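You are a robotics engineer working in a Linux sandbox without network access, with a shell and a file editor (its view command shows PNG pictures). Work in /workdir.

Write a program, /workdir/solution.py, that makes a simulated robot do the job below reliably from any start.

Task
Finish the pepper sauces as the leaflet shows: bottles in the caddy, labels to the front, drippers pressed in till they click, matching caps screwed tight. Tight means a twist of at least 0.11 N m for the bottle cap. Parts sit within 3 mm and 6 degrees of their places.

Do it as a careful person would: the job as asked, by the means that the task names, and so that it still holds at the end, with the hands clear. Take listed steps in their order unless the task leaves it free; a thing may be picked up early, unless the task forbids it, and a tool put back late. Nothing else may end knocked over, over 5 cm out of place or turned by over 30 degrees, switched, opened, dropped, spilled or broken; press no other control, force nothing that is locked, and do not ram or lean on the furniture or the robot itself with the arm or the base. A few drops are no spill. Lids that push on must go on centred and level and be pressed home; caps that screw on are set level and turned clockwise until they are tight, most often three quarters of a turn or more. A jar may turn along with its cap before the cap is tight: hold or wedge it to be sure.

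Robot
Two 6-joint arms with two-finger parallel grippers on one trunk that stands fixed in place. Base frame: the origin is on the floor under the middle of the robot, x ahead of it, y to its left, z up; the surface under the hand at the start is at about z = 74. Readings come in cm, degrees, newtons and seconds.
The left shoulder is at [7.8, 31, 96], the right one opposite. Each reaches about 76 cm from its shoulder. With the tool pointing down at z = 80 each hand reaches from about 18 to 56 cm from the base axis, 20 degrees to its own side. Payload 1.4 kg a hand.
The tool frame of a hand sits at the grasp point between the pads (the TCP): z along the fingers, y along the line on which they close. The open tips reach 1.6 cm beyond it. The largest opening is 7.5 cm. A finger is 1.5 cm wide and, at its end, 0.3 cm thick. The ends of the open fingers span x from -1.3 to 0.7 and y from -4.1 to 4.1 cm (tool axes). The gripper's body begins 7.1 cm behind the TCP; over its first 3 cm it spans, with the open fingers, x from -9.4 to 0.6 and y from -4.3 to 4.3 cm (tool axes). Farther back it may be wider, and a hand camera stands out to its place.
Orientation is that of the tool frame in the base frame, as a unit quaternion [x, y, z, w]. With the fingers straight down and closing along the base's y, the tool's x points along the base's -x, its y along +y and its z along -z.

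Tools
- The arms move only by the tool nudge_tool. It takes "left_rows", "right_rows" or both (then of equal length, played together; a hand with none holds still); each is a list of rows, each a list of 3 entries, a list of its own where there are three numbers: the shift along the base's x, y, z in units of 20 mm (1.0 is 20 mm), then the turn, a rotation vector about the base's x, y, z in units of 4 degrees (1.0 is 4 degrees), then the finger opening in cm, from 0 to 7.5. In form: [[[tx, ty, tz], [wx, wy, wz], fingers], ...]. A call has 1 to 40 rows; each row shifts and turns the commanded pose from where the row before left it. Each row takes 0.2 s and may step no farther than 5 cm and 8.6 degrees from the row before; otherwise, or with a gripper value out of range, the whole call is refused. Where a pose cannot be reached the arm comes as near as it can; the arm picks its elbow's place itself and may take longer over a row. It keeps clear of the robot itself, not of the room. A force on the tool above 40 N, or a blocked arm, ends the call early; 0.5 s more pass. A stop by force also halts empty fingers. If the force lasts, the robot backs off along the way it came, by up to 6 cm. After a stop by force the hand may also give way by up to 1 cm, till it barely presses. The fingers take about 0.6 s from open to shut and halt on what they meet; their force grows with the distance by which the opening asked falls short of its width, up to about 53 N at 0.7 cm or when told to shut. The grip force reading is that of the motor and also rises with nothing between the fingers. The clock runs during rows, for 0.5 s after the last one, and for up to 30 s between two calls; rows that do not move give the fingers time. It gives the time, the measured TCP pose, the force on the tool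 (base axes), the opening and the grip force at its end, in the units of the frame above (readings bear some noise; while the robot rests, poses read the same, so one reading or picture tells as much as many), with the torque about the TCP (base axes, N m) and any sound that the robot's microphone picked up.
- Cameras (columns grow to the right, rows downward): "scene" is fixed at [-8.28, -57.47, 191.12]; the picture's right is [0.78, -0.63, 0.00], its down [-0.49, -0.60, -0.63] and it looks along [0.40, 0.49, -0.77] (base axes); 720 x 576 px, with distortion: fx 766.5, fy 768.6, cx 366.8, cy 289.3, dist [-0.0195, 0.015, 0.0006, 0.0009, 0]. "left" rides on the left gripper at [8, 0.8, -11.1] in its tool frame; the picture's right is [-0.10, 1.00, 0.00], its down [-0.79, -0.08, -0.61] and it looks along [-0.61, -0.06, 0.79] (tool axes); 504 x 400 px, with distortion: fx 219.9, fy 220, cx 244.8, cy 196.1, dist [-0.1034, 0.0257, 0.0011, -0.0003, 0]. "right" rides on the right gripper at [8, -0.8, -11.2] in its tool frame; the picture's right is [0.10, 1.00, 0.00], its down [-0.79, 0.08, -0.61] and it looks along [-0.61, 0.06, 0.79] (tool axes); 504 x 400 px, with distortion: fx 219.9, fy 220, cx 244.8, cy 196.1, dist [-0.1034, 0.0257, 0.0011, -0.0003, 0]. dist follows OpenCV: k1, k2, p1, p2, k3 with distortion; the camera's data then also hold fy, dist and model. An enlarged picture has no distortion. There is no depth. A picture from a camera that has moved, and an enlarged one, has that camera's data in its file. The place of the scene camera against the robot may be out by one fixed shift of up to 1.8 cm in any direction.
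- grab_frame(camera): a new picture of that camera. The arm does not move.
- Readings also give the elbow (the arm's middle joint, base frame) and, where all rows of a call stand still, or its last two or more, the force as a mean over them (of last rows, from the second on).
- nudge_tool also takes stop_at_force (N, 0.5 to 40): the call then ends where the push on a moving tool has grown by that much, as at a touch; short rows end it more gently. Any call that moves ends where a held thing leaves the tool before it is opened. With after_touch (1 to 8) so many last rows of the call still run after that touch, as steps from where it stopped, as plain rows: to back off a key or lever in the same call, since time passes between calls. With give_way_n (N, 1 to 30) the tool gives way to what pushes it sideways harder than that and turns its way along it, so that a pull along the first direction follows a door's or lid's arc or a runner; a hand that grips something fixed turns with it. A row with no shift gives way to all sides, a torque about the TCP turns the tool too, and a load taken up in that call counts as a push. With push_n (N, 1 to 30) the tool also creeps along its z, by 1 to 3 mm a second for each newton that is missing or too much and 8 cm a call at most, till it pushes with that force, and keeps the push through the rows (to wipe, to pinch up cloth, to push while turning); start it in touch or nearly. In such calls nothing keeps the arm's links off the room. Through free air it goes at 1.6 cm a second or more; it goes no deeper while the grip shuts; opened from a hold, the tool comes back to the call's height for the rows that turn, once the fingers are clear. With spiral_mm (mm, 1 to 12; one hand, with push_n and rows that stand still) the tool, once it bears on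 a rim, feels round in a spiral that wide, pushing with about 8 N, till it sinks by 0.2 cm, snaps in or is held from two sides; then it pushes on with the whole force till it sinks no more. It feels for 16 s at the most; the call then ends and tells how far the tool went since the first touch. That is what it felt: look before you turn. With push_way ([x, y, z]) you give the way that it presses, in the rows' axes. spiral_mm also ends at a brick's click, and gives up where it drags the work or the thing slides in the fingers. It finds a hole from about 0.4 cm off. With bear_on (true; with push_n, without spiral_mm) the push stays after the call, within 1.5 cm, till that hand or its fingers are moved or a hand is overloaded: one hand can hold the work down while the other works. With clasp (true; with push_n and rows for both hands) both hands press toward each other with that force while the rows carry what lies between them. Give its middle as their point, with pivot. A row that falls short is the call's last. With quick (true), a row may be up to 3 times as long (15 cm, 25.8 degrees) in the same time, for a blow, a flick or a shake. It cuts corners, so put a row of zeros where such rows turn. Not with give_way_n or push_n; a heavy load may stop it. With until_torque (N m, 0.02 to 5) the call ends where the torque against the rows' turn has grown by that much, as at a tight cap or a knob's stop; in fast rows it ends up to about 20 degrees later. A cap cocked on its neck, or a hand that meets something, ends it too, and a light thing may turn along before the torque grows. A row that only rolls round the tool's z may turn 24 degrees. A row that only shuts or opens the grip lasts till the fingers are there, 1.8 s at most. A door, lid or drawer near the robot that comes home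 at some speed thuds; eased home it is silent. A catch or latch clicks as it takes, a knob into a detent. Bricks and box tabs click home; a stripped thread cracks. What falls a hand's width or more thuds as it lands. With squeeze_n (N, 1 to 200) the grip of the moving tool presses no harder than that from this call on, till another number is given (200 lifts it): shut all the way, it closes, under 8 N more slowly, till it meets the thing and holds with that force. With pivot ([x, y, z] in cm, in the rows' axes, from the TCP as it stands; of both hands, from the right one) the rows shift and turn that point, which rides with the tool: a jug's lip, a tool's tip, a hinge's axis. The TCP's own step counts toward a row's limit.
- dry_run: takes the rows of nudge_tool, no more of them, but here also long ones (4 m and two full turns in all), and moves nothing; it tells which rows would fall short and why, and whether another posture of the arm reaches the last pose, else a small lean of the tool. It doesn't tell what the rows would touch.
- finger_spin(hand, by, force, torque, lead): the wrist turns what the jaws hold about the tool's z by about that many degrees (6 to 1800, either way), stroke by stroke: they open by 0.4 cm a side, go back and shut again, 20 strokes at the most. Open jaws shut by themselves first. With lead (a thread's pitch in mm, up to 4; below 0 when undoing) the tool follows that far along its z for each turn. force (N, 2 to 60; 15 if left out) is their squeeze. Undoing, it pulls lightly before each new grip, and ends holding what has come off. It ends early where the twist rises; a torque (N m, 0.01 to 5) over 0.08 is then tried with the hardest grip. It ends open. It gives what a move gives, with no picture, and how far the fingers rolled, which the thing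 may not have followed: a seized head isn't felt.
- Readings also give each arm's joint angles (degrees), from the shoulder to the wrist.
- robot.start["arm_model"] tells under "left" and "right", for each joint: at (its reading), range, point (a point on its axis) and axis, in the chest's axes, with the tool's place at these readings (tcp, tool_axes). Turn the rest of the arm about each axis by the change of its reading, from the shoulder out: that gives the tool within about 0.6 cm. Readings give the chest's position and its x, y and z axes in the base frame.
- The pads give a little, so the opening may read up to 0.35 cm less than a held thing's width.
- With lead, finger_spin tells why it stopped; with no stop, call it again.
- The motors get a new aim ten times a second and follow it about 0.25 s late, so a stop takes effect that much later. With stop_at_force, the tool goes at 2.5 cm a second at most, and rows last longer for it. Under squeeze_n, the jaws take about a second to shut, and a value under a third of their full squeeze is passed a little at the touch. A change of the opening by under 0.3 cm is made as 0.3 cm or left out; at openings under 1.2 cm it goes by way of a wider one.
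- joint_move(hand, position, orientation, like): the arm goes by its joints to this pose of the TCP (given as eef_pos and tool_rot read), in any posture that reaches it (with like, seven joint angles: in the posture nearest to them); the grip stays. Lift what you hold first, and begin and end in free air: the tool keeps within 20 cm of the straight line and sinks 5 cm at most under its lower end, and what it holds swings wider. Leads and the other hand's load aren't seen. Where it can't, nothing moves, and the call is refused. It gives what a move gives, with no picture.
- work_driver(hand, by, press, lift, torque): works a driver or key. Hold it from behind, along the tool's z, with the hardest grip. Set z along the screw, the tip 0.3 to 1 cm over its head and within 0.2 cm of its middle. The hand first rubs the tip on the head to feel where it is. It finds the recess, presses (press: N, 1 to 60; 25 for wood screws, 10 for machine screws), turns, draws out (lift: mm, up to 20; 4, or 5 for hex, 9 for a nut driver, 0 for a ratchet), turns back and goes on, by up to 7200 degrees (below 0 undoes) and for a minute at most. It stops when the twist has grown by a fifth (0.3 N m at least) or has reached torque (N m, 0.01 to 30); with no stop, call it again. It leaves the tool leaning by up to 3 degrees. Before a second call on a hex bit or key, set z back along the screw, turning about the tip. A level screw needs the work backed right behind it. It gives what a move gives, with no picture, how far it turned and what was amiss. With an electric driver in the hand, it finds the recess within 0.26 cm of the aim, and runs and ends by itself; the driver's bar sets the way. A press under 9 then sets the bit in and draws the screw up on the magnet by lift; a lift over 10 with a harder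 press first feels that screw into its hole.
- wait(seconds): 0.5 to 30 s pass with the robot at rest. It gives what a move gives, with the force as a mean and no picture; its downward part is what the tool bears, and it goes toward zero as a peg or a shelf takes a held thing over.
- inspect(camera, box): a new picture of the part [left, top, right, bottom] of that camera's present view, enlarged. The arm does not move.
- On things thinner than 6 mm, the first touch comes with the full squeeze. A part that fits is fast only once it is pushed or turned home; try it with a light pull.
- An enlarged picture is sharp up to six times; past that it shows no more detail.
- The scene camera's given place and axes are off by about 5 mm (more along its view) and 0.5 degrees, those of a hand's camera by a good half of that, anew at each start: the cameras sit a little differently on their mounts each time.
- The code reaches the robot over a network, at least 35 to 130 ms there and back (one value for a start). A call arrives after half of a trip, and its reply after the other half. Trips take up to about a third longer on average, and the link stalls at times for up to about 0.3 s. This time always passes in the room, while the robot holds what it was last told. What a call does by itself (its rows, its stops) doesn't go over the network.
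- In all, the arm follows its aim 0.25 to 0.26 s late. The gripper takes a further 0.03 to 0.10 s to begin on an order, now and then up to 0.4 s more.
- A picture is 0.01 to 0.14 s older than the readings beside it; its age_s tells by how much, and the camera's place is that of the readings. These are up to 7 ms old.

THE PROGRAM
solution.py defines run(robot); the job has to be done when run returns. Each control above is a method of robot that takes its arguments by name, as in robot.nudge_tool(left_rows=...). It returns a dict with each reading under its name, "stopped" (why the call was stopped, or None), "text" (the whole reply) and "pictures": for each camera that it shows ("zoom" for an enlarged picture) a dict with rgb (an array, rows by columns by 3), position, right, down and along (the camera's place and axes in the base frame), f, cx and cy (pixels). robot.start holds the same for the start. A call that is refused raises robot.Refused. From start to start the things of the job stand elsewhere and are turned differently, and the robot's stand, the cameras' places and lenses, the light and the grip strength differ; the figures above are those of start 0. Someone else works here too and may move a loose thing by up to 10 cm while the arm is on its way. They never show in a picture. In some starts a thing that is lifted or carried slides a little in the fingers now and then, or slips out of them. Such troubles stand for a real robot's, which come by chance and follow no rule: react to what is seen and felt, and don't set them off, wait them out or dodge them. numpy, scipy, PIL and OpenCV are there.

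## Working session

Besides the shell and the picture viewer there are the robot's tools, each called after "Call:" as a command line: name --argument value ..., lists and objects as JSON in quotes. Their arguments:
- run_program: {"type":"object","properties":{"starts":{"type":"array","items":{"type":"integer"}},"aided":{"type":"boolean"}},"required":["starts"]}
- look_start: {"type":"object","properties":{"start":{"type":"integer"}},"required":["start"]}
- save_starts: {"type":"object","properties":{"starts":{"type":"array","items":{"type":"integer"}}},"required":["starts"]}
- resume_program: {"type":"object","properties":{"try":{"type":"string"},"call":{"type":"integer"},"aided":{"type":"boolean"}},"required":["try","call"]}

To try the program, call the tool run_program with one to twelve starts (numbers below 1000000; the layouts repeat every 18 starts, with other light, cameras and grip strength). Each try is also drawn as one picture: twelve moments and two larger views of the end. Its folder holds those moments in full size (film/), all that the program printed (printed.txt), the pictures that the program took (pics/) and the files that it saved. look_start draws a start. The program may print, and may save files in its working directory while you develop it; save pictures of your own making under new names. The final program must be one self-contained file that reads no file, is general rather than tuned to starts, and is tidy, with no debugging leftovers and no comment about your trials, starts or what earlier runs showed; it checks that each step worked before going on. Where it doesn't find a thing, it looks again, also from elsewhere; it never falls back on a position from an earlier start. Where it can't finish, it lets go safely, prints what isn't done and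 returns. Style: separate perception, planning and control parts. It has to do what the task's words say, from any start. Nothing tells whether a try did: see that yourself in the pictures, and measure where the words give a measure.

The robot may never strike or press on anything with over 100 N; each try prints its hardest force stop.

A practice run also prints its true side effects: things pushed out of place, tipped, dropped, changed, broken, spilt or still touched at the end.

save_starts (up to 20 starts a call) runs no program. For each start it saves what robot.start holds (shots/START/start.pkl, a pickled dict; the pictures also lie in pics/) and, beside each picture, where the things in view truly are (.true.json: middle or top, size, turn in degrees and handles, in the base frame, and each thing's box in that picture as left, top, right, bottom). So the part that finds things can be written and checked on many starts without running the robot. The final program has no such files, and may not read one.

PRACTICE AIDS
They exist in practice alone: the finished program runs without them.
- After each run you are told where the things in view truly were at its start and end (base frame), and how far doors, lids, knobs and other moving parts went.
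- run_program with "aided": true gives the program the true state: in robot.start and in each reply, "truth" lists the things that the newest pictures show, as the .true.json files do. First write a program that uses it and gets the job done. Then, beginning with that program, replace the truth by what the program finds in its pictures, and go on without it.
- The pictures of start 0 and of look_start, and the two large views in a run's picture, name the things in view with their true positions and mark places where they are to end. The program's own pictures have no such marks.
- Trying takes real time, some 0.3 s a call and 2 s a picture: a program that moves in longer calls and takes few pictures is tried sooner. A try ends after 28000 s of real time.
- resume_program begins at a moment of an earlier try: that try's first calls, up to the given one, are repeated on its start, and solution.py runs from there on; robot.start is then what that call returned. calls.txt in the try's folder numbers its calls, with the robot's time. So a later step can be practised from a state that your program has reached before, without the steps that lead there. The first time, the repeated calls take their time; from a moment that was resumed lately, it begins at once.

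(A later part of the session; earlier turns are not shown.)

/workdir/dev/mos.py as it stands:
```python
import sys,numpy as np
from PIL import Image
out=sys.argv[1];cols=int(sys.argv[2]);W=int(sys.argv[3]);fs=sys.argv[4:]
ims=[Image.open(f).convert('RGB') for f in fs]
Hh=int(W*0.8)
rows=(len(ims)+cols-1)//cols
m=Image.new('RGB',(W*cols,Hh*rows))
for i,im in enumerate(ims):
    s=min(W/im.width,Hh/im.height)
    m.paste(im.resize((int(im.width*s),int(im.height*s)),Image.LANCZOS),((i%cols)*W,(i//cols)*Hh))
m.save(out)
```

```bash
cd /workdir/dev; cat src/c_tasks.py
```

```text
class Grip:
    """The ways to take a kind of thing: hand poses in its frame, by tilt and by heading.

    They bring the tool's point `pad` to the thing's `point`. `stops` are how far back along the
    fingers the hand halts to look on its way in.
    """

    def __init__(self, point, headings, tilts, ease, opening, squeeze, width, stops, pad=(0, 0, 0), rise=0.0):
        tilt, heading = np.meshgrid(np.array(tilts, float), np.array(headings, float), indexing="ij")
        place = np.multiply.outer(rise * np.sin(np.radians(tilt)), UP) + point
        self.poses = hand_pose(place, heading, tilt) @ pose(-np.array(pad, float))
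        self.point, self.awkward = np.array(point, float), ((tilt - ease[0]) / ease[1]) ** 2
        self.opening, self.squeeze, self.width, self.stops = opening, squeeze, width, stops


SQUARE, ROUND = range(0, 360, 90), range(0, 360, 15)
GRIPS = {
    BOTTLE: Grip((0, 0, 6.8), SQUARE, (7, 15, 25, 35, 45), (15, 18), 6.6, 30, 3.97, (9, 4.5, 1.5)),
    CAP: Grip((0, 0, 2.3), ROUND, (0, 10, 20, 30, 40), (5, 22), 5.2, 25, 2.87, (7, 3.5, 0)),
    DRIPPER: Grip((0, 0, 0.55), ROUND, (0, 6, 12, 18, 24, 30), (0, 12), 3.6, 30, 1.85, (6, 2.5, 0.6, 0), (0.05, 0, 1.2), 0.58),
}


def righting_grip(lie):
    """The ways to take a fallen part. The best lean the hand far over, so that it can swing the part up."""
    usual, headings, tilts = GRIPS[lie.kind], (0, 180) if lie.period else ROUND[::2], np.arange(-40, 46, 5)
    point, pad, wanted, ease = {BOTTLE: (usual.point, 0.5, 25, 10), CAP: (CAP.middle, 0.6, 40, 9),
                                DRIPPER: (FLANGE / 2 * UP, 1.2, min(lie.lean, 90) - 50, 5)}[lie.kind]
    grip = Grip(apply(lie.tipping, point), headings, tilts, (0, 45), usual.opening, usual.squeeze, usual.width, usual.stops, (0.05, 0, pad))
    ready = np.outer(tilts, [-1, 1]) if lie.period else np.abs(tilts)[:, None]
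    grip.awkward = grip.awkward + np.minimum(np.maximum(wanted - ready, 0) / ease, 3.5) ** 2
    return grip


GRIPS.update({lie: righting_grip(lie) for lies in LIES.values() for lie in lies[1:]})
WALL_GRIPS = [Grip((side * POCKET_PITCH / 2, 0, 3.7), (90, 270), (10, 20, 28, 36), (20, 25), 5.5, 25, 3.36, (9, 5, 2.5), (-0.3, 0, 0))
              for side in (-1, 1)]

# How far above its seat a thing begins to go in, and how far above that it halts for a picture.
ENTRY = {BOTTLE: CADDY_TOP - POCKET_FLOOR, DRIPPER: PLUG, CAP: BOTTLE_TOP + FLANGE - CAP_LOOSE}
HOVERS = {BOTTLE: (2.3, 1.6, 1.0, 0.6), DRIPPER: (2.5, 1.8, 0.9, 0.45), CAP: (2.6, 1.9, 1.15, 0.5)}
SIGHTED = {BOTTLE: 27, DRIPPER: 15, CAP: 24}    # at a greater tilt of the hand, the camera judges the entry badly
DETOUR = {BOTTLE: 7, DRIPPER: 11, CAP: 7}       # the cost of a stopover on the table, where a dripper stands none too firmly
RIGHTING = {BOTTLE: 12, DRIPPER: 12, CAP: 24}   # a part that is set down leaning by up to this much settles by itself
SIGHTS = np.array([(0, 0, 15), (0, 0, 24), (3, 12, 20), (3, -12, 20), (3, 20, 24), (3, -20, 24)], float)

# Two fingertips against a side of the caddy, too low to tip it, steer it along a gentle arc. A push is given
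# by the way that the fingers face, the slant of the motion from that, and the turn for each cm.
PUSHES = np.vstack([grid((90, 270), range(-24, 25, 8), np.arange(-3.5, 4, 0.5)), grid((0, 180), (-8, 0, 8), [0])])
ARCS = np.stack([np.linalg.matrix_power(pose(about_z(PUSHES[:, 0] + PUSHES[:, 1])[..., 0], about_z(PUSHES[:, 2])), length)
                 for length in range(24)], 1)
STANDOFF = pose([-2, 0, -6])    # from where the fingers come in to push


def least(costs):
    """The index of the least of the costs, or None if they are all infinite."""
    return np.unravel_index(np.argmin(costs), costs.shape) if np.isfinite(costs).any() else None


def screened(point, eyes, others, margin):
    """For each of some places of a camera, how many of the other things come within a margin of its line to a point."""
    lines = np.linspace(point, eyes, 30).reshape(30, -1, 3)
    return np.sum([(shape.depth(apply(inv(frame), lines)) > -margin).any(0) for shape, frame in others]
                  + [np.zeros(lines.shape[1])], 0).reshape(eyes.shape[:-1])


def landing(thing, lie, short):
    """The hand's pose in the frame of a lie into which it sets its load down, with its tilt `short` of what that takes."""
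    own = thing.local @ thing.shape.tipping
    lean = np.degrees(np.arctan2(-own[0, 2], -own[2, 2]))
    side = min((1, -1), key=lambda side: abs(wrap(lean - side * lie.lean)))
    tilt = wrap(lean - side * lie.lean)
    hand = hand_pose(np.zeros(3), 0, tilt - np.clip(tilt, -short, short))
    level = apply(hand @ thing.local, thing.shape.corners)[:, 2].min() - lie.bottom[2]
    yaw = 90 - 90 * side if lie.lean else yaw_of(hand @ own)
    return inv(upright(apply(hand @ thing.local, thing.shape.middle), yaw, level)) @ hand


class Planner:
    """Chooses grasps, places and points of view."""

    def __init__(self, scene, space, arms):
        self.scene, self.space, self.arms = scene, space, arms
        self.failed = []        # grasps that did not come off

    def vantage(self, arm, thing, faces=False, tried=()):
        """The cost and the hand pose of a good view of a thing, or of those of its faces that are still in doubt."""
        middle = apply(thing.pose, thing.shape.middle)
        twist, tilt, sight = grid(range(-120, 121, 30), (0, 15, 30, 45), range(len(SIGHTS))).T
        sights = SIGHTS[sight.astype(int)] * (1.2 if thing.shape.radius > 7 else 1)
        tools = hand_pose(middle, arm.kinematics.radial(middle) + twist, tilt) @ pose(-sights)
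        eyes = place_of(tools @ arm.mount)
        cost = norm(sights, axis=1) / 10 + np.abs(twist) / 120 + np.abs(tilt - 15) / 30
        cost += 3 * screened(middle, eyes, [(TRUNK, pose()), *self.scene.around(thing, thing.pose)[len(self.scene.riders(thing)):]], 1.5)
        for eye in tried:
            cost += 4 * (norm(eyes - eye, axis=1) < 7)
        for side in np.flatnonzero(faces & (thing.faces > -0.5)):
            facing = (eyes - middle) @ self.scene.face_points(thing, side)[1] / norm(eyes - middle, axis=1)
            cost -= 6 * np.clip((facing - 0.2) / 0.15, 0, 1)
        cost += self.space.cost(arm, tools, OPEN, arm.load)
        cost += 5 * (tools[:, 2, 3] < TABLE + 14)
        return cost.min(), tools[cost.argmin()]

    def remoteness(self, thing):
        return min(arm.kinematics.distance(place_of(thing.pose)) for arm in self.arms)

    def approach_cost(self, arm, thing, grip, tools):
        """What it costs to bring the open fingers in to each of some grasps."""
        stops = np.stack([tools @ pose([0, 0, -back]) for back in {0, *grip.stops}])
        costs = self.space.cost(arm, stops, grip.opening, ignore=(thing, thing.carrier))
        again = sum(4 * (apart(tools, tool) < 2) * (norm(turn_of(tools @ inv(tool)), axis=-1) < 20) for tool in self.failed)
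        return costs.max(0) + costs.mean(0) + again

    def pick_cost(self, arm, thing, grip):
        tools = thing.pose @ grip.poses
        lifted = self.space.cost(arm, shifted(tools, 2 * UP), grip.opening, ignore=(thing, thing.carrier))
        return self.approach_cost(arm, thing, grip, tools) + lifted + grip.awkward

    def place_cost(self, arm, thing, tools, holder=None):
        height = ENTRY[thing.shape.kind] + HOVERS[thing.shape.kind][0] + 0.3
        stops = np.stack([tools, shifted(tools, height * UP), tools @ pose([0, 0, -3])])
        return self.space.cost(arm, stops, GRIPS[thing.shape].width + 1.4, ignore=(thing, holder)).sum(0)

    def seat_cost(self, arm, thing, holder, seat, hold):
        """What it costs to set a thing in its seat with the hand at `hold` on it. The camera should look down on the seat,
        past its neighbours."""
        tools, entry = holder.pose @ seat @ hold, ENTRY[thing.shape.kind] * UP
        neighbours = [(other.shape, other.pose) for other in self.scene.riders(self.scene.caddy) if other is not holder]
        hidden = screened(place_of(holder.pose @ seat).reshape(-1, 3)[0] + entry, place_of(tools @ arm.mount) + entry, neighbours, 0.5)
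        flat = np.maximum(tilt_of(tools) - SIGHTED[thing.shape.kind], 0) / 5
        return self.place_cost(arm, thing, tools, holder) + flat ** 2 + 4 * hidden

    def onward_cost(self, arm, thing, holder, seat):
        """For each grasp of the upright thing, what it costs to set it in its seat, if that is known."""
        if seat is None:
            return np.zeros((1, 1))
        cost = self.seat_cost(arm, thing, holder, seat, GRIPS[thing.shape.kind].poses)
        return cost if thing.shape.kind.period else cost.min(1, keepdims=True)

    def detour_cost(self, thing, holder, seat):
        """What it costs to get a thing to its seat by way of a stopover."""
        return DETOUR[thing.shape.kind] + min(self.onward_cost(arm, thing, holder, seat).min() for arm in self.arms)

    def grasp(self, thing, holder, seat, patience=0):
        """The arm and the grasp that take a thing to its seat, or to a stopover if that is better by more than `patience`,
        with their cost."""
        grip, choices, seat = GRIPS[thing.shape], [], None if thing.shape.lean else seat
        detour = self.detour_cost(thing, holder, seat) + patience
        for arm in self.arms:
            cost = self.pick_cost(arm, thing, grip) + np.minimum(self.onward_cost(arm, thing, holder, seat), detour)
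            if least(cost) is not None:
                choices.append((cost.min(), arm, grip.poses[least(cost)]))
        return min(choices, key=lambda choice: choice[0], default=None)

    def seating(self, arm, holder, seat, patience):
        """The seat of a held thing, turned to suit the arm if the thing is round; None if a stopover would be better by
        more than `patience`."""
        thing = arm.load
        if seat is None or thing.shape.lean:
            return None
        seats = seat @ spun(np.array([0] if thing.shape.period else ROUND))
        cost = self.seat_cost(arm, thing, holder, seats, inv(thing.local))
        if not cost.min() < self.detour_cost(thing, holder, seat) + patience:
            return None
        return seats[np.argmin(cost + np.abs(arm.kinematics.twist(holder.pose @ seats @ inv(thing.local))) / 90)]

    def free_spots(self, arm, shape, near, count):
        """Poses on open table within the stretch that the parts take up, the nearest first."""
        low, high = self.space.taken.min(0), self.space.taken.max(0)
        spots = upright(grid(np.arange(self.scene.near_edge + 5, high[0], 3), np.arange(low[1], high[1], 3)))
        reach = np.min([arm.kinematics.distance(place_of(spots)) for arm in self.arms], 0)
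        awkward = apart(spots, near) / 10 + np.maximum(np.abs(reach - 34) - 6, 0) + 2 * np.maximum(7 - self.scene.gap(shape, spots), 0)
        awkward += np.maximum(arm.kinematics.distance(place_of(spots)) - 44, 0)
        return spots[np.argsort(awkward)[:count]]

    def stopover(self, arm, holder=None, seat=None):
        """How to set a held thing down, as nearly upright as the hand can turn it: so that it can be taken anew, or so that more
        of its sides show. Gives its lie, its pose, and how far the hand's tilt falls short."""
        thing, kind = arm.load, arm.load.shape.kind
        spots = self.free_spots(arm, thing.shape, thing.pose if seat is None else holder.pose @ seat, 14)
        for lie in LIES[kind]:
            frames = lie.resting(place_of(spots)[:, None], np.arange(0, 360, 20))
            shorts, costs = np.linspace(0, RIGHTING[kind], 5), []
            for share, short in enumerate(shorts):
                costs.append(self.place_cost(arm, thing, frames @ landing(thing, lie, short)) + share ** 2 / 2)
                if np.min(costs) < share + 1 and not thing.shape.lean:
                    break
            cost = np.min(costs, 0) + np.arange(len(spots))[:, None] / 10
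            if least(cost) is not None:
                cost += self.sequel_cost(arm, thing, lie, frames, holder, seat)
                return lie, frames[least(cost)], shorts[np.argmin(costs, 0)[least(cost)]]
        self.space.widen()
        raise Trouble(f"there is no place to set the {thing.name} down")

    def sequel_cost(self, arm, thing, lie, frames, holder, seat):
        """For each of some poses in which a thing may be set down, what it costs to go on from there."""
        grip, costs = GRIPS[lie], [np.full(frames.shape[:-2], 40.0)]
        if lie is BOTTLE and thing.front is None:
            away = [yaw_of(frames) + side * lie.period - 90 - arm.kinematics.radial(place_of(frames))
                    for side in np.flatnonzero(thing.faces > -0.5)]
            return 4 * np.clip(np.cos(np.radians(away)), -0.2, 0.4).sum(0)
        headings = slice(None if lie.period else 1)     # a round thing can be taken from any side, however it was set down
        for other in self.arms:
            ahead = (grip.awkward + self.onward_cost(other, thing, holder, None if lie.lean else seat))[:, headings].ravel()
            for index in np.argsort(ahead)[:3]:
                tools = frames @ grip.poses[:, headings].reshape(-1, 4, 4)[index]
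                costs.append(ahead[index] + self.approach_cost(other, thing, grip, tools))
        return np.min(costs, 0 if lie.period else (0, 2)).reshape(len(frames), -1)

    def strain(self, frames):
        """How far the pockets of a caddy at each of some poses lie beyond the easy reach of the arms:
        of the nearer one, of the one on the drippers' side, and of the other."""
        pockets = apply(frames, grid([-POCKET_PITCH, 0, POCKET_PITCH], [0], [0]))
        main, other = (arm.kinematics.distance(pockets)
                       for arm in sorted(self.arms, key=lambda arm: arm.kinematics.distance(place_of(self.scene.rest.pose))))
        beyond = np.stack([(np.minimum(main, other) - 42) / 4, (main - 45) / 4, (other - 52) / 6, (28 - main) / 3])
        return (np.maximum(beyond, 0) ** 2).sum(0).max(-1)

    def caddy_spots(self):
        """Poses to which the caddy can slide, to be worked on with ease, and from which it can be pushed back; the best first."""
        scene, caddy = self.scene, self.scene.caddy
        moves = grid(np.arange(-21, 7, 1.5), np.arange(-18, 19, 1.5), range(-70, 71, 10))
        spots = shifted(caddy.pose @ spun(moves[:, 2]), moves * [1, 1, 0])
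        astray = misfit(spots, caddy.pose) > 0.65
        cost = self.strain(spots) + np.abs(moves) @ [0.06, 0.06, 0.03] + 1.5 * moves.any(1) + 2 * astray
        cost += 0.5 * np.maximum(5 - scene.gap(CADDY, spots, [caddy]), 0)
        cost += 10 * moves.any(1) * np.maximum(scene.near_edge + 1.5 - apply(spots, CADDY.foot)[..., 0].min(1), 0)
        parts = [thing for thing in scene.things if thing is not scene.rest]
        for index in np.argsort(cost):
            if self.is_clear(glide(caddy.pose, spots[index], np.linspace(0, 1, 16)), [caddy]):
                if not astray[index] or self.shove(shifted(spots[index], [-1.5, 0, 0]), caddy.pose, 0.45, parts):
                    yield spots[index]

    def is_clear(self, path, ignore):
        gaps = self.scene.gap(CADDY, path, ignore)
        return gaps.min() > min(2.0, gaps[0] - 0.3)

    def escort_cost(self, arm, tools, opening, path, ignore):
        """For each of some hand poses on the caddy, what it costs to come in to it, go along a path with the caddy and leave."""
        along = path[np.linspace(0, len(path) - 1, 4).astype(int), None] @ tools.reshape(-1, 4, 4)
        stops = np.stack([*along, *(along[[0, -1]] @ STANDOFF)])
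        return self.space.cost(arm, stops, opening, ignore=ignore).sum(0).reshape(tools.shape[:-2])

    def slide_grip(self, target):
        """The arm, the grip and the grasp with which to slide the empty caddy to a pose; or None."""
        caddy, choices = self.scene.caddy, []
        for arm, grip in itertools.product(self.arms, WALL_GRIPS):
            cost = grip.awkward + self.approach_cost(arm, caddy, grip, caddy.pose @ grip.poses)
            cost = cost + self.escort_cost(arm, grip.poses, grip.opening, glide(caddy.pose, target, np.linspace(0, 1, 4)), [caddy])
            if least(cost) is not None:
                choices.append((cost.min(), arm, grip, grip.poses[least(cost)]))
        return min(choices, key=lambda choice: choice[0])[1:] if choices else None

    def shove(self, start, goal, tolerance, ignore):
        """The push that takes the caddy from one pose to within a misfit of another: the arm, its opening,
        the hand's pose on the caddy, and the caddy's motion; or None."""
        left = misfit(start @ ARCS, goal)
        cost = np.where(left < tolerance, left + apart(start @ ARCS, goal) / 10 + np.abs(PUSHES[:, 1:2]) / 150, np.inf)
        for way in np.argsort(cost.min(1))[:min(np.isfinite(cost).any(1).sum(), 12)]:
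            side, motion = PUSHES[way, 0], ARCS[way, :max(cost[way].argmin(), 1) + 1]
            depth, opening = (CADDY.foot[:, 1].max(), 7.0) if side % 180 else (CADDY.foot[:, 0].max(), 5.0)
            feet = apply(start @ motion, CADDY.foot)[..., 0].min(1)
            if self.is_clear(start @ motion, ignore) and feet.min() > min(self.scene.near_edge + 1, feet[0] - 0.2):
                tools = spun(side) @ hand_pose([-depth, 0, 2.3], 0, np.array([41, 46, 51])) @ pose([0.35, 0, -FINGERTIP])
                costs = np.array([self.escort_cost(arm, tools, opening, start @ motion, ignore) for arm in self.arms])
                if least(costs) is not None:
                    return self.arms[least(costs)[0]], opening, tools[least(costs)[1]], motion
        return None

    def stroke(self, cap):
        """The arm, its tilt, and the headings along an easy clockwise stroke on a cap; or None."""
        point, choices = apply(cap.pose, GRIPS[CAP].point), []
        for arm, tilt in itertools.product(self.arms, (0, 10, 20, 30)):
            headings = arm.kinematics.radial(point) + np.arange(96, -97, -12)
            tools = hand_pose(point, headings, tilt)
            stops = np.stack([tools, shifted(tools, UP / 2), hand_pose(point, headings, tilt + 15) @ pose([0, 0, -6])])
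            cost = self.space.cost(arm, stops, GRIPS[CAP].opening, ignore=(cap.carrier, *self.scene.riders(cap.carrier)))
            for first, last in itertools.combinations(range(len(headings)), 2):
                if 4 <= last - first <= 11:
                    effort = cost[:2, first:last + 1].max() + cost[2, (first + last) // 2] / 2 + 30 / (last - first) + tilt / 10
                    choices.append((effort + abs(first + last - 16) / 20 + arm.kinematics.distance(point) / 20,
                                    arm, tilt, np.arange(headings[first], headings[last] - 1, -4)))
        best = min(choices, key=lambda choice: choice[0])
        return best[1:] if np.isfinite(best[0]) else None
```

```bash
cd /workdir/dev; cat src/a_geometry.py
```

```text
"""Finish the pepper sauce set: bottles into the caddy, drippers pressed in, caps screwed tight.

Lengths are in cm and angles in degrees. A pose is a 4 x 4 matrix in the base frame.
The file has five parts: geometry, perception, planning, control and the job itself.
"""
import contextlib
import functools
import itertools

import cv2
import numpy as np
from numpy.linalg import inv, norm
from scipy.ndimage import gaussian_filter1d
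from scipy.spatial.transform import Rotation

# ======================================================================================
# Geometry: poses and the shapes of the parts and of the hand
# ======================================================================================

TABLE = 74.0
UP = np.array([0.0, 0.0, 1.0])
COLOURS = ("green", "yellow", "red")    # left to right, as on the leaflet and the caddy's strip
POCKET_PITCH, POCKET_FLOOR, CADDY_TOP = 7.5, 1.0, 4.0
BOTTLE_TOP, CAP_TOP, REST_TOP, REST_PITCH = 11.8, 3.5, 1.6, 5.0
CAP_LOOSE, CAP_TIGHT = BOTTLE_TOP - 0.65, BOTTLE_TOP - 1.25     # where a cap's rim stands on its bottle
PLUG, FLANGE, SPOUT = 0.81, 0.93, 1.75  # a dripper's frame lies on the underside of its flange
FINGERTIP, OPEN = 1.6, 7.5


def turn(vector):
    """The rotation matrix of a rotation vector. Like the helpers below, it also takes stacks."""
    vector = np.array(vector, float)
    return Rotation.from_rotvec(vector.reshape(-1, 3), degrees=True).as_matrix().reshape(*vector.shape, 3)


def turn_of(frame):
    matrix = frame[..., :3, :3]
    return Rotation.from_matrix(matrix.reshape(-1, 3, 3)).as_rotvec(degrees=True).reshape(matrix.shape[:-1])


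def about_z(angle):
    return turn(np.multiply.outer(angle, UP))


def spun(angle):
    return pose(rotation=about_z(angle))


def pose(position=(0, 0, 0), rotation=np.eye(3)):
    result = np.zeros((*np.broadcast_shapes(np.shape(position)[:-1], rotation.shape[:-2]), 4, 4))
    result[..., :3, :3], result[..., :3, 3], result[..., 3, 3] = rotation, position, 1
    return result


def place_of(frame):
    return frame[..., :3, 3]


def upright(place, yaw=0.0, z=TABLE):
    return pose(np.asarray(place, float)[..., :2] @ np.eye(2, 3) + z * UP, about_z(yaw))


def apply(frame, points):
    offset = place_of(frame) if np.ndim(points) == 1 or frame.ndim == 2 else place_of(frame)[..., None, :]
    return np.asarray(points, float) @ frame[..., :3, :3].swapaxes(-1, -2) + offset


def shifted(frame, shift):
    return pose(shift) @ frame


def wrap(angle, period=360.0):
    return (angle + period / 2) % period - period / 2


def bearing(vector):
    return np.degrees(np.arctan2(vector[..., 1], vector[..., 0]))


def yaw_of(frame):
    return bearing(frame[..., :3, 0])


def tilt_of(frame):
    """How far a frame's z leans from the vertical, whether it points up or down."""
    return np.degrees(np.arccos(np.minimum(np.abs(frame[..., 2, 2]), 1)))


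def levelled(frame, point):
    """The upright pose with the same turn about z that leaves one point of the frame where it is."""
    return pose(apply(frame, point), about_z(yaw_of(frame))) @ pose(-np.asarray(point, float))


def apart(a, b):
    return norm(a[..., :2, 3] - b[..., :2, 3], axis=-1)


def misfit(a, b):
    """How far two upright poses are apart, or turned against each other, as a share of what counts as out of place."""
    return np.maximum(apart(a, b) / 5, np.abs(wrap(yaw_of(a) - yaw_of(b))) / 30)


def glide(start, end, shares):
    """Poses at some shares of the way from one upright pose to another."""
    shares = np.asarray(shares, float)
    return shifted(start @ spun(shares * wrap(yaw_of(end) - yaw_of(start))), np.multiply.outer(shares, place_of(end - start)))


def grid(*axes):
    return np.stack(np.meshgrid(*axes, indexing="ij"), -1).reshape(-1, len(axes)).astype(float)


def hand_pose(position, heading, tilt=0.0):
    """The fingers point down, then swing forward by `tilt`; the camera trails the heading."""
    return pose(position, about_z(heading) @ turn(np.multiply.outer(tilt, [0, -1, 0])) @ np.diag([-1.0, 1.0, -1.0]))


def heading_of(hand):
    return bearing(hand[..., :3, 1]) - 90.0


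class Loft:
    """A solid through level sections, each a rounded rectangle.

    A section is (z, half length, half width, corner radius, mark[, x, y]). Its mark tells how its
    rim shows in a picture: 1 as a crease, 0 only in silhouette, -1 not dependably.
    """

    def __init__(self, sections, at=(0, 0, 0), hole=False, glass=False):
        table = np.array([(*row, 0, 0)[:7] for row in sections], float)
        table[:, [5, 6, 0]] += at
        self.table, self.hole, self.glass, self.sharp = table, hole, glass, table[:, 3].max() == 0
        count = 1 if self.sharp else 9
        angles = np.concatenate([np.linspace(0, np.pi / 2, count) + k * np.pi / 2 for k in range(4)])
        signs = np.repeat([[1, 1], [-1, 1], [-1, -1], [1, -1]], count, 0)
        outward = np.c_[np.cos(angles), np.sin(angles)]
        self.rings = np.array([np.c_[signs * [a - r + 1e-4, b - r + 1e-4] + r * outward + [x, y],
                                     np.full(len(angles), z)] for z, a, b, r, _, x, y in table])
        self.next = np.roll(self.rings, -1, 1)
        self.normals = np.cross(self.next[1:] - self.rings[:-1], self.rings[1:] - self.next[:-1])

    def depth(self, points):
        """How far points lie inside the solid; negative outside."""
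        z, table = points[..., 2], self.table
        a, b, r, x, y = (np.interp(z, table[:, 0], table[:, k]) for k in (1, 2, 3, 5, 6))
        dx, dy = np.abs(points[..., 0] - x) - a + r, np.abs(points[..., 1] - y) - b + r
        side = r - np.hypot(np.maximum(dx, 0), np.maximum(dy, 0)) - np.minimum(np.maximum(dx, dy), 0)
        return np.minimum(side, np.minimum(z - table[0, 0], table[-1, 0] - z + self.hole))

    def cloud(self, spacing=1.5):
        """Points that fill a sharp loft, or lie round the rims of a round one."""
        if not self.sharp:
            return self.rings[:, ::4].reshape(-1, 3)
        table, points = self.table, []
        for z in np.linspace(table[0, 0], table[-1, 0], int(np.ptp(table[:, 0]) / spacing) + 2):
            a, b, x, y = (np.interp(z, table[:, 0], table[:, k]) for k in (1, 2, 5, 6))
            points.append(grid(*(np.linspace(m - h, m + h, int(2 * h / spacing) + 2) for m, h in ((x, a), (y, b))), [z]))
        return np.vstack(points)

    def edges(self, eye):
        """Starts and ends of the silhouette and crease segments, seen from `eye`."""
        facing = np.einsum("ijk,ijk->ij", self.normals, eye - self.rings[:-1]) > 0
        row = np.ones((1, facing.shape[1]), bool)
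        faces = np.vstack([row & (eye[2] < self.table[0, 0]), facing, row & (eye[2] > self.table[-1, 0])])
        mark = self.table[:, 4:5]
        rim = ((faces[:-1] != faces[1:]) & (mark >= 0)) | ((faces[:-1] | faces[1:]) & (mark > 0))
        before = np.roll(facing, 1, 1)
        side = (facing | before) if self.sharp else (facing != before)
        if self.hole:
            rim, side = row & (mark > 0), side & False
        return (np.vstack([self.rings[rim], self.rings[:-1][side]]),
                np.vstack([self.next[rim], self.rings[1:][side]]))


class Shape:
    """A union of lofts, of which one that is a hole is taken out of those before it.

    It looks the same after a turn of `period` about z, or is round. With a `lean` it is a part that has
    fallen over by that much, its top toward x; `kind` is then the shape of the part as it stands.
    """

    def __init__(self, *lofts, period=0, lean=0, kind=None):
        self.lofts, self.period, self.lean, self.kind = lofts, period, lean, kind or self
        self.solids = [loft for loft in lofts if not loft.hole]
        corners = np.vstack([loft.rings.reshape(-1, 3) for loft in self.solids])
        self.tipping = pose(rotation=turn([0, lean, 0])) @ pose(-kind.middle) if lean else pose()
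        self.corners = apply(self.tipping, corners)
        low, high = self.corners.min(0), self.corners.max(0)
        self.middle, self.bottom = (low + high) / 2, low[2] * UP
        self.radius = norm(self.corners - self.middle, axis=1).max()
        self.cloud = apply(self.tipping, np.vstack([loft.cloud() for loft in self.solids]))
        first = Loft([(z, *high[:2], 0, 0) for z in (low[2], high[2])]) if lean else lofts[0]
        rim = first.rings[0][::1 if first.sharp else 4]
        self.foot = np.linspace(rim, np.roll(rim, 1, 0), 12 if first.sharp else 2, endpoint=False).reshape(-1, 3)

    def resting(self, place, yaw=0.0):
        """Its pose on the table."""
        return upright(place, yaw, TABLE - self.bottom[2])

    def depth(self, points):
        depth, points = -np.inf, apply(inv(self.tipping), points) if self.lean else points
        for loft in self.lofts:
            depth = np.minimum(depth, -loft.depth(points)) if loft.hole else np.maximum(depth, loft.depth(points))
        return depth

    def edges(self, eye):
        starts, ends = zip(*(loft.edges(apply(inv(self.tipping), eye)) for loft in self.lofts))
        return apply(self.tipping, np.vstack(starts)), apply(self.tipping, np.vstack(ends))


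def circle(z, radius, mark=0):
    return z, radius, radius, radius, mark


def dripper_head(z=0.0):
    return (Loft([circle(z, 0.99), circle(z + FLANGE, 1.0, 1), circle(z + 1.09, 0.51)]),
            Loft([circle(z + 1.09, 0.51, -1), circle(z + SPOUT, 0.305, 1)]),
            Loft([circle(z + SPOUT - 0.2, 0.12), circle(z + SPOUT, 0.12, 1)], hole=True))


@functools.lru_cache(64)
def hand_shape(opening):
    """The two fingers and the gripper's body, in the tool frame."""
    profile = ((-7.5, -9.4, 2.2), (-5.2, -6.0, 2.2), (-3.0, -3.5, 1.3), (-1.3, -2.2, 0.6), (1.6, -0.35, 0.25))
    fingers = [Loft([(z, (0.58 - back) / 2, thick / 2, 0, 0, (0.58 + back) / 2, sign * (opening + thick) / 2)
                     for z, back, thick in profile]) for sign in (-1, 1)]
    return Shape(*fingers, Loft([(-11.0, 5.0, 5.6, 0, 0, -4.4, 0), (-6.0, 4.1, 5.6, 0, 0, -3.5, 0)]))


CADDY = Shape(Loft([(0, 11.8, 4.0, 0, -1), (CADDY_TOP, 11.8, 4.0, 0, 1)]),
              *(Loft([(POCKET_FLOOR, 2.07, 2.07, 0, 0), (3.77, 2.07, 2.07, 0, 1), (CADDY_TOP, 2.25, 2.25, 0, 1)],
                     (k * POCKET_PITCH, 0, 0), hole=True) for k in (-1, 0, 1)), period=180)
NECK = Shape(Loft([circle(9.0, 1.095, -1), circle(10.41, 1.107, -1)]),
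             Loft([circle(10.41, 1.107, 1), circle(11.735, 1.113, 1), circle(BOTTLE_TOP, 1.075)], glass=True),
             Loft([circle(11.0, 0.647), circle(11.75, 0.647, 1), circle(BOTTLE_TOP, 0.9)], hole=True))
BOTTLE = Shape(Loft([(0, 1.97, 1.97, 0.5, 0), (7.8, 1.97, 1.97, 0.5, 0), (9.48, 0.79, 0.79, 0.17, -1)]), *NECK.lofts, period=90)
CAP = Shape(Loft([circle(0, 1.495), circle(3.33, 1.495, 1), circle(CAP_TOP, 1.35, 1)]),
            Loft([circle(0, 1.2, 1), circle(0.01, 0.01)], hole=True))
DRIPPER_HEAD = Shape(*dripper_head())
DRIPPER = Shape(*dripper_head(), Loft([circle(-PLUG, 0.507), circle(-0.65, 0.64), circle(0, 0.64, -1)]))
PLUGGED = Shape(*BOTTLE.solids, *dripper_head(BOTTLE_TOP))
REST = Shape(Loft([(0, 7.5, 2.0, 0, -1), (REST_TOP, 7.5, 2.0, 0, 1)]), period=180)
TRUNK = Shape(Loft([(z, 4.0, 47.0, 0, 0) for z in (TABLE, TABLE + 12)], (11, 0, 0)))

# The ways in which a part can come to lie on the table, the upright one first.
LIES = {kind: [kind, *(Shape(*kind.lofts, period=360 * (lean < 180), lean=lean, kind=kind) for lean in leans)]
        for kind, leans in ((BOTTLE, [90]), (DRIPPER, [62, 90, 130]), (CAP, [90, 180]))}


@functools.lru_cache(16)
def laden_caddy(places):
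    """The caddy with bottles standing in its pockets, at these places along it."""
    return Shape(*CADDY.lofts, *(Loft(loft.table, (x, 0, POCKET_FLOOR), loft.hole, loft.glass) for x in places for loft in BOTTLE.lofts))


class Trouble(Exception):
    """A step did not come off."""


class Moved(Trouble):
    """A thing is not where it was."""

    def __init__(self, thing):
        super().__init__(f"the {thing.name} is not where it was")
        self.thing = thing


class Thing:
    """A part of the job. It rides on its carrier, which is another part or an arm, or lies loose."""

    def __init__(self, name, shape, colour):
        self.name, self.shape, self.colour = name, shape, colour
        self.faces = np.zeros(360 // (shape.period or 360))     # evidence for each side being the front
        self.astray = False         # whether it has got away, and so may lie any way up
        self.carrier = self.local = self.seat = None
        self.turned = 0.0           # how far a cap has been screwed on
        self.doubt = 0.0            # how far off its place may be
        self.sought = 0             # how many searches for it have come to nothing

    @property
    def known(self):
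        return self.local is not None and (not self.seated or self.carrier.known)

    @property
    def seated(self):
        return isinstance(self.carrier, Thing)

    @property
    def base(self):
        """The thing at the bottom of its stack."""
        return self.carrier.base if self.seated else self

    @property
    def pose(self):
        if self.local is None:
            raise Trouble(f"the {self.name} has not been found")
        return self.local if self.carrier is None else self.carrier.pose @ self.local

    def put(self, frame, carrier=None):
        self.carrier, self.local = carrier, frame if carrier is None else inv(carrier.pose) @ frame

    def sit(self, carrier, seat):
        self.carrier, self.local, self.seat = carrier, seat, seat

    def forget(self):
        self.carrier = self.local = None
        self.shape, self.astray = self.shape.kind, self.shape.kind in LIES
        self.faces[:] = 0

    def rides_on(self, other):
        return self.carrier is other or (self.seated and self.carrier.rides_on(other))

    @property
    def front(self):
        """The turn from its pose to the one that has its label or strip toward -y, or None while in doubt."""
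        order = np.argsort(self.faces)
        best, second = self.faces[order[-1]], self.faces[order[-2]]
        if best - second > 0.5 and (best > 0.5 or second < -0.5):
            return spun(order[-1] * self.shape.period)
        return None
```

```bash
cd /workdir; ls runs | tail -20; cat dev/lg.sh; cat dev/trace.py | head -120
```

```text
036_start10
036_start13
036_start15
036_start24
036_start27
036_start4
037_start132
037_start133
037_start134
037_start135
037_start136
037_start137
037_start138
037_start139
037_start140
037_start141
037_start142
037_start143
038_start141
039_start141
#!/bin/bash
# key lines of a run's log
grep -v " examine \| close \|read_faces\| travel \|^\[[0-9]* [0-9]*s\] visit\| roll \| lower \|calibrate.*False" $1/log.txt | cut -c1-${2:-170}


# ---- development tracing (not part of the final program) ----
import time as _time; _t0=_time.time()
import pickle as _pk, collections as _co, traceback as _tb, builtins as _bi
from PIL import Image as _Im
np.set_printoptions(precision=2,suppress=True,linewidth=200)
_log=open('log.txt','w'); _S=dict(n=0,calls=0,clock=0,job=None,text='',truth={},force=None); _ring=_co.deque(maxlen=10)
def LOG(*a): _bi.print('[%d %.0f]'%(_S['calls'],_time.time()-_t0),*a,file=_log,flush=True)
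_said=set()
def print(*a):
    LOG('PRINT',*a); t=' '.join(str(x) for x in a)[:110]
    if t not in _said and len(_said)<5: _said.add(t); _bi.print(t)
def _draw(view,shape,frame,others,name):
    im=view.rgb.copy()
    im[cv2.morphologyEx(view.blind,cv2.MORPH_GRADIENT,np.ones((2,2),np.uint8))>0]=(90,90,255)
    for p in view.project(apply(frame,visible_edges(view,shape,frame,others)[0])): cv2.circle(im,(int(round(p[0])),int(round(p[1]))),0,(0,255,255),-1)
    cv2.putText(im,name,(4,14),0,0.5,(255,255,255),1); return im
def _nm(s):
    return [k for k,v in globals().items() if v is s and k.isupper()] or ['LIES[%s][%d]'%(_nm(s.kind)[0],LIES[s.kind].index(s))]
def _dump():
    while _ring:
        n,view,shape,guess,fit,others,wood,vf=_ring.popleft(); view.frame=vf
        nm=_nm(shape)
        _Im.fromarray(_draw(view,shape,fit.frame,others,'%d sh%.2f'%(n,fit.share))).save('v%04d.jpg'%n,quality=90)
        _pk.dump(dict(rgb=cv2.imencode('.png',view.rgb)[1],f=view.f,centre=view.centre,frame=view.frame,blind=cv2.imencode('.png',view.blind)[1],wood=wood,T=fit.frame,guess=guess,shape=nm,others=[(_nm(s),f) for s,f in others]),open('k%04d.pkl'%n,'wb'))
_last={}
_fe=fit_edges
def fit_edges(view,shape,guess,slack,others=(),*a,**k):
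    f=_fe(view,shape,guess,slack,others,*a,**k); _last.update(view=view,shape=shape,guess=guess,fit=f,others=others); return f
def _note(arm,view,shape,guess,fit,others):
    _S['n']+=1; _ring.append((_S['n'],view,shape,guess,fit,others,arm.wood if arm else None,view.frame))
    if ALL: _dump()
ALL=False
_ex=Scene.examine
def _examine(self,view,thing,guess,*a):
    f=_ex(self,view,thing,guess,*a); arm=min(_S['job'].arms,key=lambda a:norm(place_of(a.pose@a.mount)-view.eye))
    _note(arm,view,thing.shape,guess,f,self.around(thing,f.frame))
    LOG('  v%d examine'%_S['n'],arm.side[0],thing.name+(' L%d'%thing.shape.lean if thing.shape.lean else ''),'r%.1f sc %.2f sh %.2f n %d'%(a[0],f.score,f.share,f.count),'at',place_of(f.frame),'moved',place_of(f.frame-guess),'yaw %.1f tilt %.1f'%(yaw_of(f.frame),tilt_of(f.frame)),'err',arm.error.round(1))
    return f
Scene.examine=_examine
_cu=Crew.close_up
for _n in ('track_held','track_standing'):
    def _mk(f):
        def g(*a): r=f(*a); _last['fit']=r; return r
        return g
    setattr(Scene,_n,_mk(getattr(Scene,_n)))
def _close(self,arm,thing,*a,**k):
    g=thing.pose; ok=_cu(self,arm,thing,*a,**k); f=_last['fit']; _note(arm,_last['view'],_last['shape'],g,f,_last['others'])
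    held=thing.carrier is arm
    LOG('  v%d close'%_S['n'],thing.name,'held' if held else '',ok,'sh %.2f n %d'%(f.share,f.count),'moved',place_of(f.frame-g),'turn',turn_of(f.frame@inv(g)).round(1),'tilt %.1f'%tilt_of(f.frame),'local',place_of(thing.local))
    return ok
Crew.close_up=_close
_tk=Arm.take
def _take(self,reply):
    _tk(self,reply); _S['clock']=reply['clock']; _S['force']=np.array(reply[self.side+'_force'])
    ex=[l[:140] for l in reply['text'].split('\n') if 'heard' in l]
    if reply['stopped'] or ex: LOG('    reply',(reply['stopped'] or '')[:70],ex,'force',_S['force'],'width',self.width)
Arm.take=_take
def _wrap(cls,name,show=lambda self,r,*a,**k:'',before=False):
    f=getattr(cls,name)
    def g(self,*a,**k):
        if before: LOG(name,*[getattr(x,'name',getattr(x,'side',x if isinstance(x,str) else '')) for x in a])
        r=f(self,*a,**k); s=show(self,r,*a,**k)
        if s: LOG('   ',name,s)
        return r
    setattr(cls,name,g)
def _hp(T): return '%s h%.0f t%.0f'%(place_of(T).round(1),wrap(heading_of(T)),tilt_of(T))
for _n in 'survey put_caddy_back set_bottle set_dripper set_cap tighten pick put_down slide read_front visit find_again insert check_seated finish'.split(): _wrap(Job,_n,before=True)
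_wrap(Crew,'travel',lambda s,r,arm,T:arm.side[0]+' '+_hp(T)+' miss %s'%arm.miss(T,np.zeros(3))[:3])
_wrap(Arm,'settle',lambda s,r,T,point=(0,0,0),**k:'' if r else 'missed %s'%s.miss(T,np.array(point,float)))
_wrap(Arm,'grip',lambda s,r,*a:'%s -> %.2f at %s'%(a,r,_hp(s.pose)))
_wrap(Arm,'sweep',lambda s,r,T,*a,**k:'%d %s miss %s F %s'%(r[0][-1],' '.join('%.0f'%(100*t) for t in r[1]),s.miss(T[r[0][-1]],np.zeros(3)),_S['force']))
_wrap(Job,'tighten',lambda s,r,c:'TURNED %.0f'%c.turned)
_wrap(Planner,'shove',lambda s,r,A,T,tol,ig:tol!=0.45 and 'from %s %.0f goal %s %.0f '%(place_of(s.scene.caddy.pose),yaw_of(s.scene.caddy.pose),place_of(T),yaw_of(T))+(r and '%s %s by %s %.0f'%(r[0].side,_hp(s.scene.caddy.pose@r[2]),place_of(r[3][-1]),yaw_of(r[3][-1])) or 'none'))
_sk=Arm.sink
def _sink(s,d,p):
    z=s.pose[2,3]; c=_S['calls']; _sk(s,d,p); LOG('    SINK %s want %.2f got %.2f calls %d F %s'%(s.load.name,d,z-s.pose[2,3],_S['calls']-c,s.force))
Arm.sink=_sink
_pr=Arm.press
def _press(s,p):
    T=s.pose; c=_S['calls']; r=_pr(s,p); LOG('    PRESS',r,'calls',_S['calls']-c,'F',s.force,'moved',-s.miss(T,p),'t%.0f'%tilt_of(T)); return r
Arm.press=_press
_wrap(Arm,'push',lambda s,r,T:'miss %s F %s'%(s.miss(T[-1],FINGERTIP*UP),s.force))
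_hv=Job.hover
def _hover(s,arm,holder,entry,h,a):
    c=_S['calls']; r=_hv(s,arm,holder,entry,h,a); th=arm.load; d=apply(th.pose,th.shape.bottom)-apply(holder.pose@entry,th.shape.bottom); w=arm.arc(apply(th.local,th.shape.bottom))
    LOG('    HOVER %s h%.2f %s calls %d at entry %s z %.2f tilt %.1f'%(th.name,h,r,_S['calls']-c,((d+w*d[2])@about_z(heading_of(arm.pose)))[:2],d[2],tilt_of(th.pose))); return r
Job.hover=_hover
_he=Job.has_entered
def _ent(th,holder,entry):
    r=_he(th,holder,entry); LOG('    ENTERED',th.name,r,place_of(th.pose-holder.pose@entry),'tilt %.1f'%tilt_of(th.pose))
    if not r: _dump()
    return r
Job.has_entered=staticmethod(_ent)
_wrap(Arm,'calibrate',lambda s,r:'%s %s %s'%(s.side,r,place_of(s.mount-s.given_mount)))
_wrap(Scene,'read_faces',lambda s,r,v,t:str(t.faces))
_wrap(Job,'survey',lambda s,r:'edge %.1f'%s.scene.near_edge)
_wrap(Planner,'grasp',lambda s,r,t,*a:r and '%.1f %s %s'%(r[0],r[1].side,_hp(t.pose@r[2])))
_wrap(Planner,'stopover',lambda s,r,*a:'L%d %s %.0f short %.0f'%(r[0].lean,place_of(r[1]),yaw_of(r[1]),r[2]))
_wrap(Scene,'identify',lambda s,r,v,t,*a:'%s L%d sh %.2f sc %.2f'%(t.name,t.shape.lean,r.share,r.score))
_wrap(Planner,'stroke',lambda s,r,t:r and '%s t%.0f %.0f %.0f'%(r[0].side,r[1],r[2][0],r[2][-1]))
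_wrap(Planner,'slide_grip',lambda s,r,T:'to %s %.0f strain %.1f '%(place_of(T),yaw_of(T),s.strain(T))+(r and '%s %s'%(r[0].side,_hp(s.scene.caddy.pose@r[2])) or 'none'))
_rec=Job.recover
def _recover(self,t): LOG('RECOVER',t,''.join(_tb.format_list(_tb.extract_tb(t.__traceback__)[1:])).count('\n') and [f.name+':%d'%f.lineno for f in _tb.extract_tb(t.__traceback__) if f.name!='g']); _dump(); return _rec(self,t)
Job.recover=_recover
_ji=Job.__init__
def _init(self,robot):
    _S['job']=self
    class P:
        start=robot.start; Refused=robot.Refused
        def __getattr__(_,n):
            def call(**k):
                _S['calls']+=1; return getattr(robot,n)(**k)
            return call
    _ji(self,P())
Job.__init__=_init
_run=run
def run(robot):
    try: _run(robot)
```

```bash
cd /workdir; grep -n "slide\|shove\|push\|RECOVER\|PRINT\|put_caddy\|find_again" runs/037_start137/log.txt | cut -c1-220; echo; n=$(grep -n put_caddy_back runs/037_start137/log.txt | head -1 | cut -d: -f1); tail -n +$n runs/037_start137/log.txt | cut -c1-200 | head -60; cat runs/037_start137/printed.txt | tail -30
```

```text
66:[48 108] slide 
67:[48 109]     slide_grip to [39.38 -8.54 74.01] 59 strain 1.5 right [ 49.2 -10.1  77.6] h-31 t20
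523:[852 2324] put_caddy_back
524:[852 2324]     shove from [40.32 -8.65 73.86] 58 goal [51.27 -7.48 73.97] 56 left [35.8 -5.9 77.1] h-32 t41 by [ 4.77 -8.78  0.  ] 10
529:[867 2380]     push miss [-0.46  0.2  -0.26  0.57  0.74  0.05] F [-6.6  4.3  0.4]
532:[871 2389] PRINT Starting over: the caddy is not where it was
533:[871 2389] RECOVER the caddy is not where it was ['attempt:2157', 'put_caddy_back:1963', 'look:1746']
534:[873 2392] find_again caddy
538:[876 2399] put_caddy_back
539:[876 2399]     shove from [ 48.66 -15.94  74.  ] 65 goal [51.27 -7.48 73.97] 56 none
540:[876 2399] PRINT Starting over: the caddy is not back in its place
541:[876 2399] RECOVER the caddy is not back in its place ['attempt:2157', 'put_caddy_back:1965']
542:[878 2403] put_caddy_back
543:[878 2403]     shove from [ 48.66 -15.94  74.  ] 65 goal [51.27 -7.48 73.97] 56 none
544:[878 2403] PRINT Starting over: the caddy is not back in its place
545:[878 2403] RECOVER the caddy is not back in its place ['attempt:2157', 'put_caddy_back:1965']
546:[880 2406] put_caddy_back
547:[880 2406]     shove from [ 48.66 -15.94  74.  ] 65 goal [51.27 -7.48 73.97] 56 none
548:[880 2406] PRINT Starting over: the caddy is not back in its place
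549:[880 2406] RECOVER the caddy is not back in its place ['attempt:2157', 'put_caddy_back:1965']
550:[882 2409] put_caddy_back
551:[882 2409]     shove from [ 48.66 -15.94  74.  ] 65 goal [51.27 -7.48 73.97] 56 none
552:[882 2409] PRINT Starting over: the caddy is not back in its place
553:[882 2409] RECOVER the caddy is not back in its place ['attempt:2157', 'put_caddy_back:1965']
554:[884 2412] put_caddy_back
555:[884 2412]     shove from [ 48.66 -15.94  74.  ] 65 goal [51.27 -7.48 73.97] 56 none
556:[884 2412] PRINT Starting over: the caddy is not back in its place
557:[884 2412] RECOVER the caddy is not back in its place ['attempt:2157', 'put_caddy_back:1965']
560:[887 2420] PRINT Not done: put the caddy back

[852 2324] put_caddy_back
[852 2324]     shove from [40.32 -8.65 73.86] 58 goal [51.27 -7.48 73.97] 56 left [35.8 -5.9 77.1] h-32 t41 by [ 4.77 -8.78  0.  ] 10
[853 2328]     travel r [ 27. -30. 102.] h0 t6 miss [ 0.16  0.03 -0.14]
[854 2333]     travel l [33.7 -4.6 83. ] h-32 t41 miss [-0.4  -0.   -0.52]
[855 2336]   v208 examine l caddy r3.0 sc 0.78 sh 0.90 n 330 at [40.1  -9.56 73.82] moved [-0.22 -0.91 -0.04] yaw 58.1 tilt 0.9 err [ 2.1 -0.9  1.1  0.4  0.1  0. ]
[855 2336]     read_faces [ 0. 25.]
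[867 2380]     push miss [-0.46  0.2  -0.26  0.57  0.74  0.05] F [-6.6  4.3  0.4]
[870 2387]   v209 examine l caddy r3.0 sc 0.37 sh 0.71 n 259 at [51.86 -9.28 74.03] moved [1.28 1.08 0.13] yaw 64.1 tilt 0.7 err [ 2.1 -0.8  1.6  0.4  0.2  0.1]
[871 2389]   v210 examine l caddy r11.0 sc 0.28 sh 0.52 n 132 at [ 48.97 -18.61  73.53] moved [-1.61 -8.26 -0.37] yaw 74.7 tilt 1.4 err [ 2.1 -0.8  1.6  0.4  0.2  0.1]
[871 2389] PRINT Starting over: the caddy is not where it was
[871 2389] RECOVER the caddy is not where it was ['attempt:2157', 'put_caddy_back:1963', 'look:1746']
[873 2392] find_again caddy
[875 2395]   v211 examine l caddy r8.0 sc 0.70 sh 0.83 n 242 at [ 48.69 -15.99  74.01] moved [ 0.79 -0.38  0.01] yaw 65.1 tilt 0.5 err [ 2.1 -0.8  1.6  0.4  0.2  0.1]
[876 2399]   v212 examine l caddy r0.6 sc 0.70 sh 0.83 n 399 at [ 48.7  -15.96  74.03] moved [0.01 0.03 0.02] yaw 65.0 tilt 0.6 err [ 2.1 -0.8  1.6  0.4  0.2  0.1]
[876 2399]     read_faces [0. 1.]
[876 2399] put_caddy_back
[876 2399]     shove from [ 48.66 -15.94  74.  ] 65 goal [51.27 -7.48 73.97] 56 none
[876 2399] PRINT Starting over: the caddy is not back in its place
[876 2399] RECOVER the caddy is not back in its place ['attempt:2157', 'put_caddy_back:1965']
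[878 2403] put_caddy_back
[878 2403]     shove from [ 48.66 -15.94  74.  ] 65 goal [51.27 -7.48 73.97] 56 none
[878 2403] PRINT Starting over: the caddy is not back in its place
[878 2403] RECOVER the caddy is not back in its place ['attempt:2157', 'put_caddy_back:1965']
[880 2406] put_caddy_back
[880 2406]     shove from [ 48.66 -15.94  74.  ] 65 goal [51.27 -7.48 73.97] 56 none
[880 2406] PRINT Starting over: the caddy is not back in its place
[880 2406] RECOVER the caddy is not back in its place ['attempt:2157', 'put_caddy_back:1965']
[882 2409] put_caddy_back
[882 2409]     shove from [ 48.66 -15.94  74.  ] 65 goal [51.27 -7.48 73.97] 56 none
[882 2409] PRINT Starting over: the caddy is not back in its place
[882 2409] RECOVER the caddy is not back in its place ['attempt:2157', 'put_caddy_back:1965']
[884 2412] put_caddy_back
[884 2412]     shove from [ 48.66 -15.94  74.  ] 65 goal [51.27 -7.48 73.97] 56 none
[884 2412] PRINT Starting over: the caddy is not back in its place
[884 2412] RECOVER the caddy is not back in its place ['attempt:2157', 'put_caddy_back:1965']
[886 2415] finish
[887 2420]     travel l [ 27.  30. 102.] h0 t6 miss [-0.02  0.06 -0.38]
[887 2420] PRINT Not done: put the caddy back
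Starting over: the caddy is not where it was
Starting over: the caddy is not back in its place
Not done: put the caddy back
wall 2420 cpu 159 fits 212
```

```bash
cd /workdir; ls runs/037_start137 | head -50; ls runs/037_start137/film; sed -n 60,80p runs/037_start137/log.txt | cut -c1-220; cat runs/037_start137/calls.txt | sed -n 850,872p | cut -c1-200
```

```text
calls.txt
film
film.png
k0201.pkl
k0202.pkl
k0203.pkl
k0204.pkl
k0205.pkl
k0206.pkl
k0207.pkl
k0208.pkl
k0209.pkl
k0210.pkl
k0211.pkl
k0212.pkl
log.txt
pics
printed.txt
solution.py
v0201.jpg
v0202.jpg
v0203.jpg
v0204.jpg
v0205.jpg
v0206.jpg
v0207.jpg
v0208.jpg
v0209.jpg
v0210.jpg
v0211.jpg
v0212.jpg
00_0s.png
01_53s.png
02_97s.png
03_173s.png
04_279s.png
05_384s.png
06_597s.png
07_777s.png
08_959s.png
09_1184s.png
10_1384s.png
11_1634s.png
[46 103]   v24 examine r caddy r3.0 sc 1.00 sh 0.89 n 407 at [51.31 -7.02 74.02] moved [-0.9   0.02  0.03] yaw 58.6 tilt 0.2 err [1.5 1.2 0.2 0.7 0.2 0. ]
[46 103]     read_faces [0. 1.]
[47 106]     travel r [ 30. -10. 102.] h0 t10 miss [ 0.12  0.1  -0.26]
[48 107] read_front caddy
[48 107]     survey edge 25.6
[48 107] set_bottle red
[48 108] slide 
[48 109]     slide_grip to [39.38 -8.54 74.01] 59 strain 1.5 right [ 49.2 -10.1  77.6] h-31 t20
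[49 112]     travel r [46.6 -8.5 86.1] h-31 t20 miss [-0.08  0.01 -0.14]
[50 116]   v25 examine r caddy r3.0 sc 1.00 sh 0.93 n 456 at [51.1  -7.57 73.89] moved [-0.28 -0.53 -0.12] yaw 57.9 tilt 1.2 err [1.4 1.2 0.2 0.8 0.2 0. ]
[50 116]     read_faces [0. 2.]
[53 125]   v26 examine r caddy r0.6 sc 1.00 sh 0.95 n 467 at [51.23 -7.4  74.04] moved [-0.08  0.11  0.07] yaw 56.5 tilt 0.3 err [1.  1.  1.9 0.8 0.4 0. ]
[53 125]     read_faces [0. 3.]
[55 131]   v27 examine r caddy r0.6 sc 0.98 sh 0.95 n 419 at [51.25 -7.5  73.93] moved [-0.02 -0.07 -0.09] yaw 56.3 tilt 0.3 err [0.9 1.  2.1 0.8 0.4 0. ]
[55 131]     read_faces [0. 4.]
[57 136]     grip (0, 25) -> 3.33 at [ 49.1 -10.6  77.6] h-34 t20
[60 146]     grip (5.5,) -> 5.54 at [ 38.  -12.   77.5] h-31 t23
[62 156]   v28 examine r caddy r3.0 sc 0.99 sh 0.95 n 457 at [40.22 -8.84 74.07] moved [ 0.06 -0.06  0.1 ] yaw 58.2 tilt 0.2 err [0.8 0.9 2.2 0.8 0.4 0. ]
[62 156]     read_faces [0. 5.]
[62 156] read_front red bottle
[62 156] visit red bottle  
850 1562.8 s nudge_tool
851 1564.8 s nudge_tool
852 1564.9 s inspect
853 1569.0 s nudge_tool
854 1574.9 s nudge_tool
855 1575.0 s inspect
856 1581.6 s nudge_tool
857 1584.7 s nudge_tool
858 1586.2 s nudge_tool
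859 1587.6 s nudge_tool
860 1588.9 s nudge_tool
861 1590.3 s nudge_tool
862 1591.7 s nudge_tool
863 1593.1 s nudge_tool
864 1594.8 s nudge_tool
865 1596.1 s nudge_tool
866 1597.7 s nudge_tool
867 1599.5 s nudge_tool
868 1600.9 s nudge_tool
869 1603.3 s nudge_tool
870 1603.4 s inspect
871 1604.3 s inspect
872 1606.5 s nudge_tool
```

```bash
cd /workdir/runs/037_start137; python3 ../../dev/mos.py /tmp/m.jpg 2 520 v0208.jpg v0209.jpg v0210.jpg v0212.jpg
```

```text
(no output)
```

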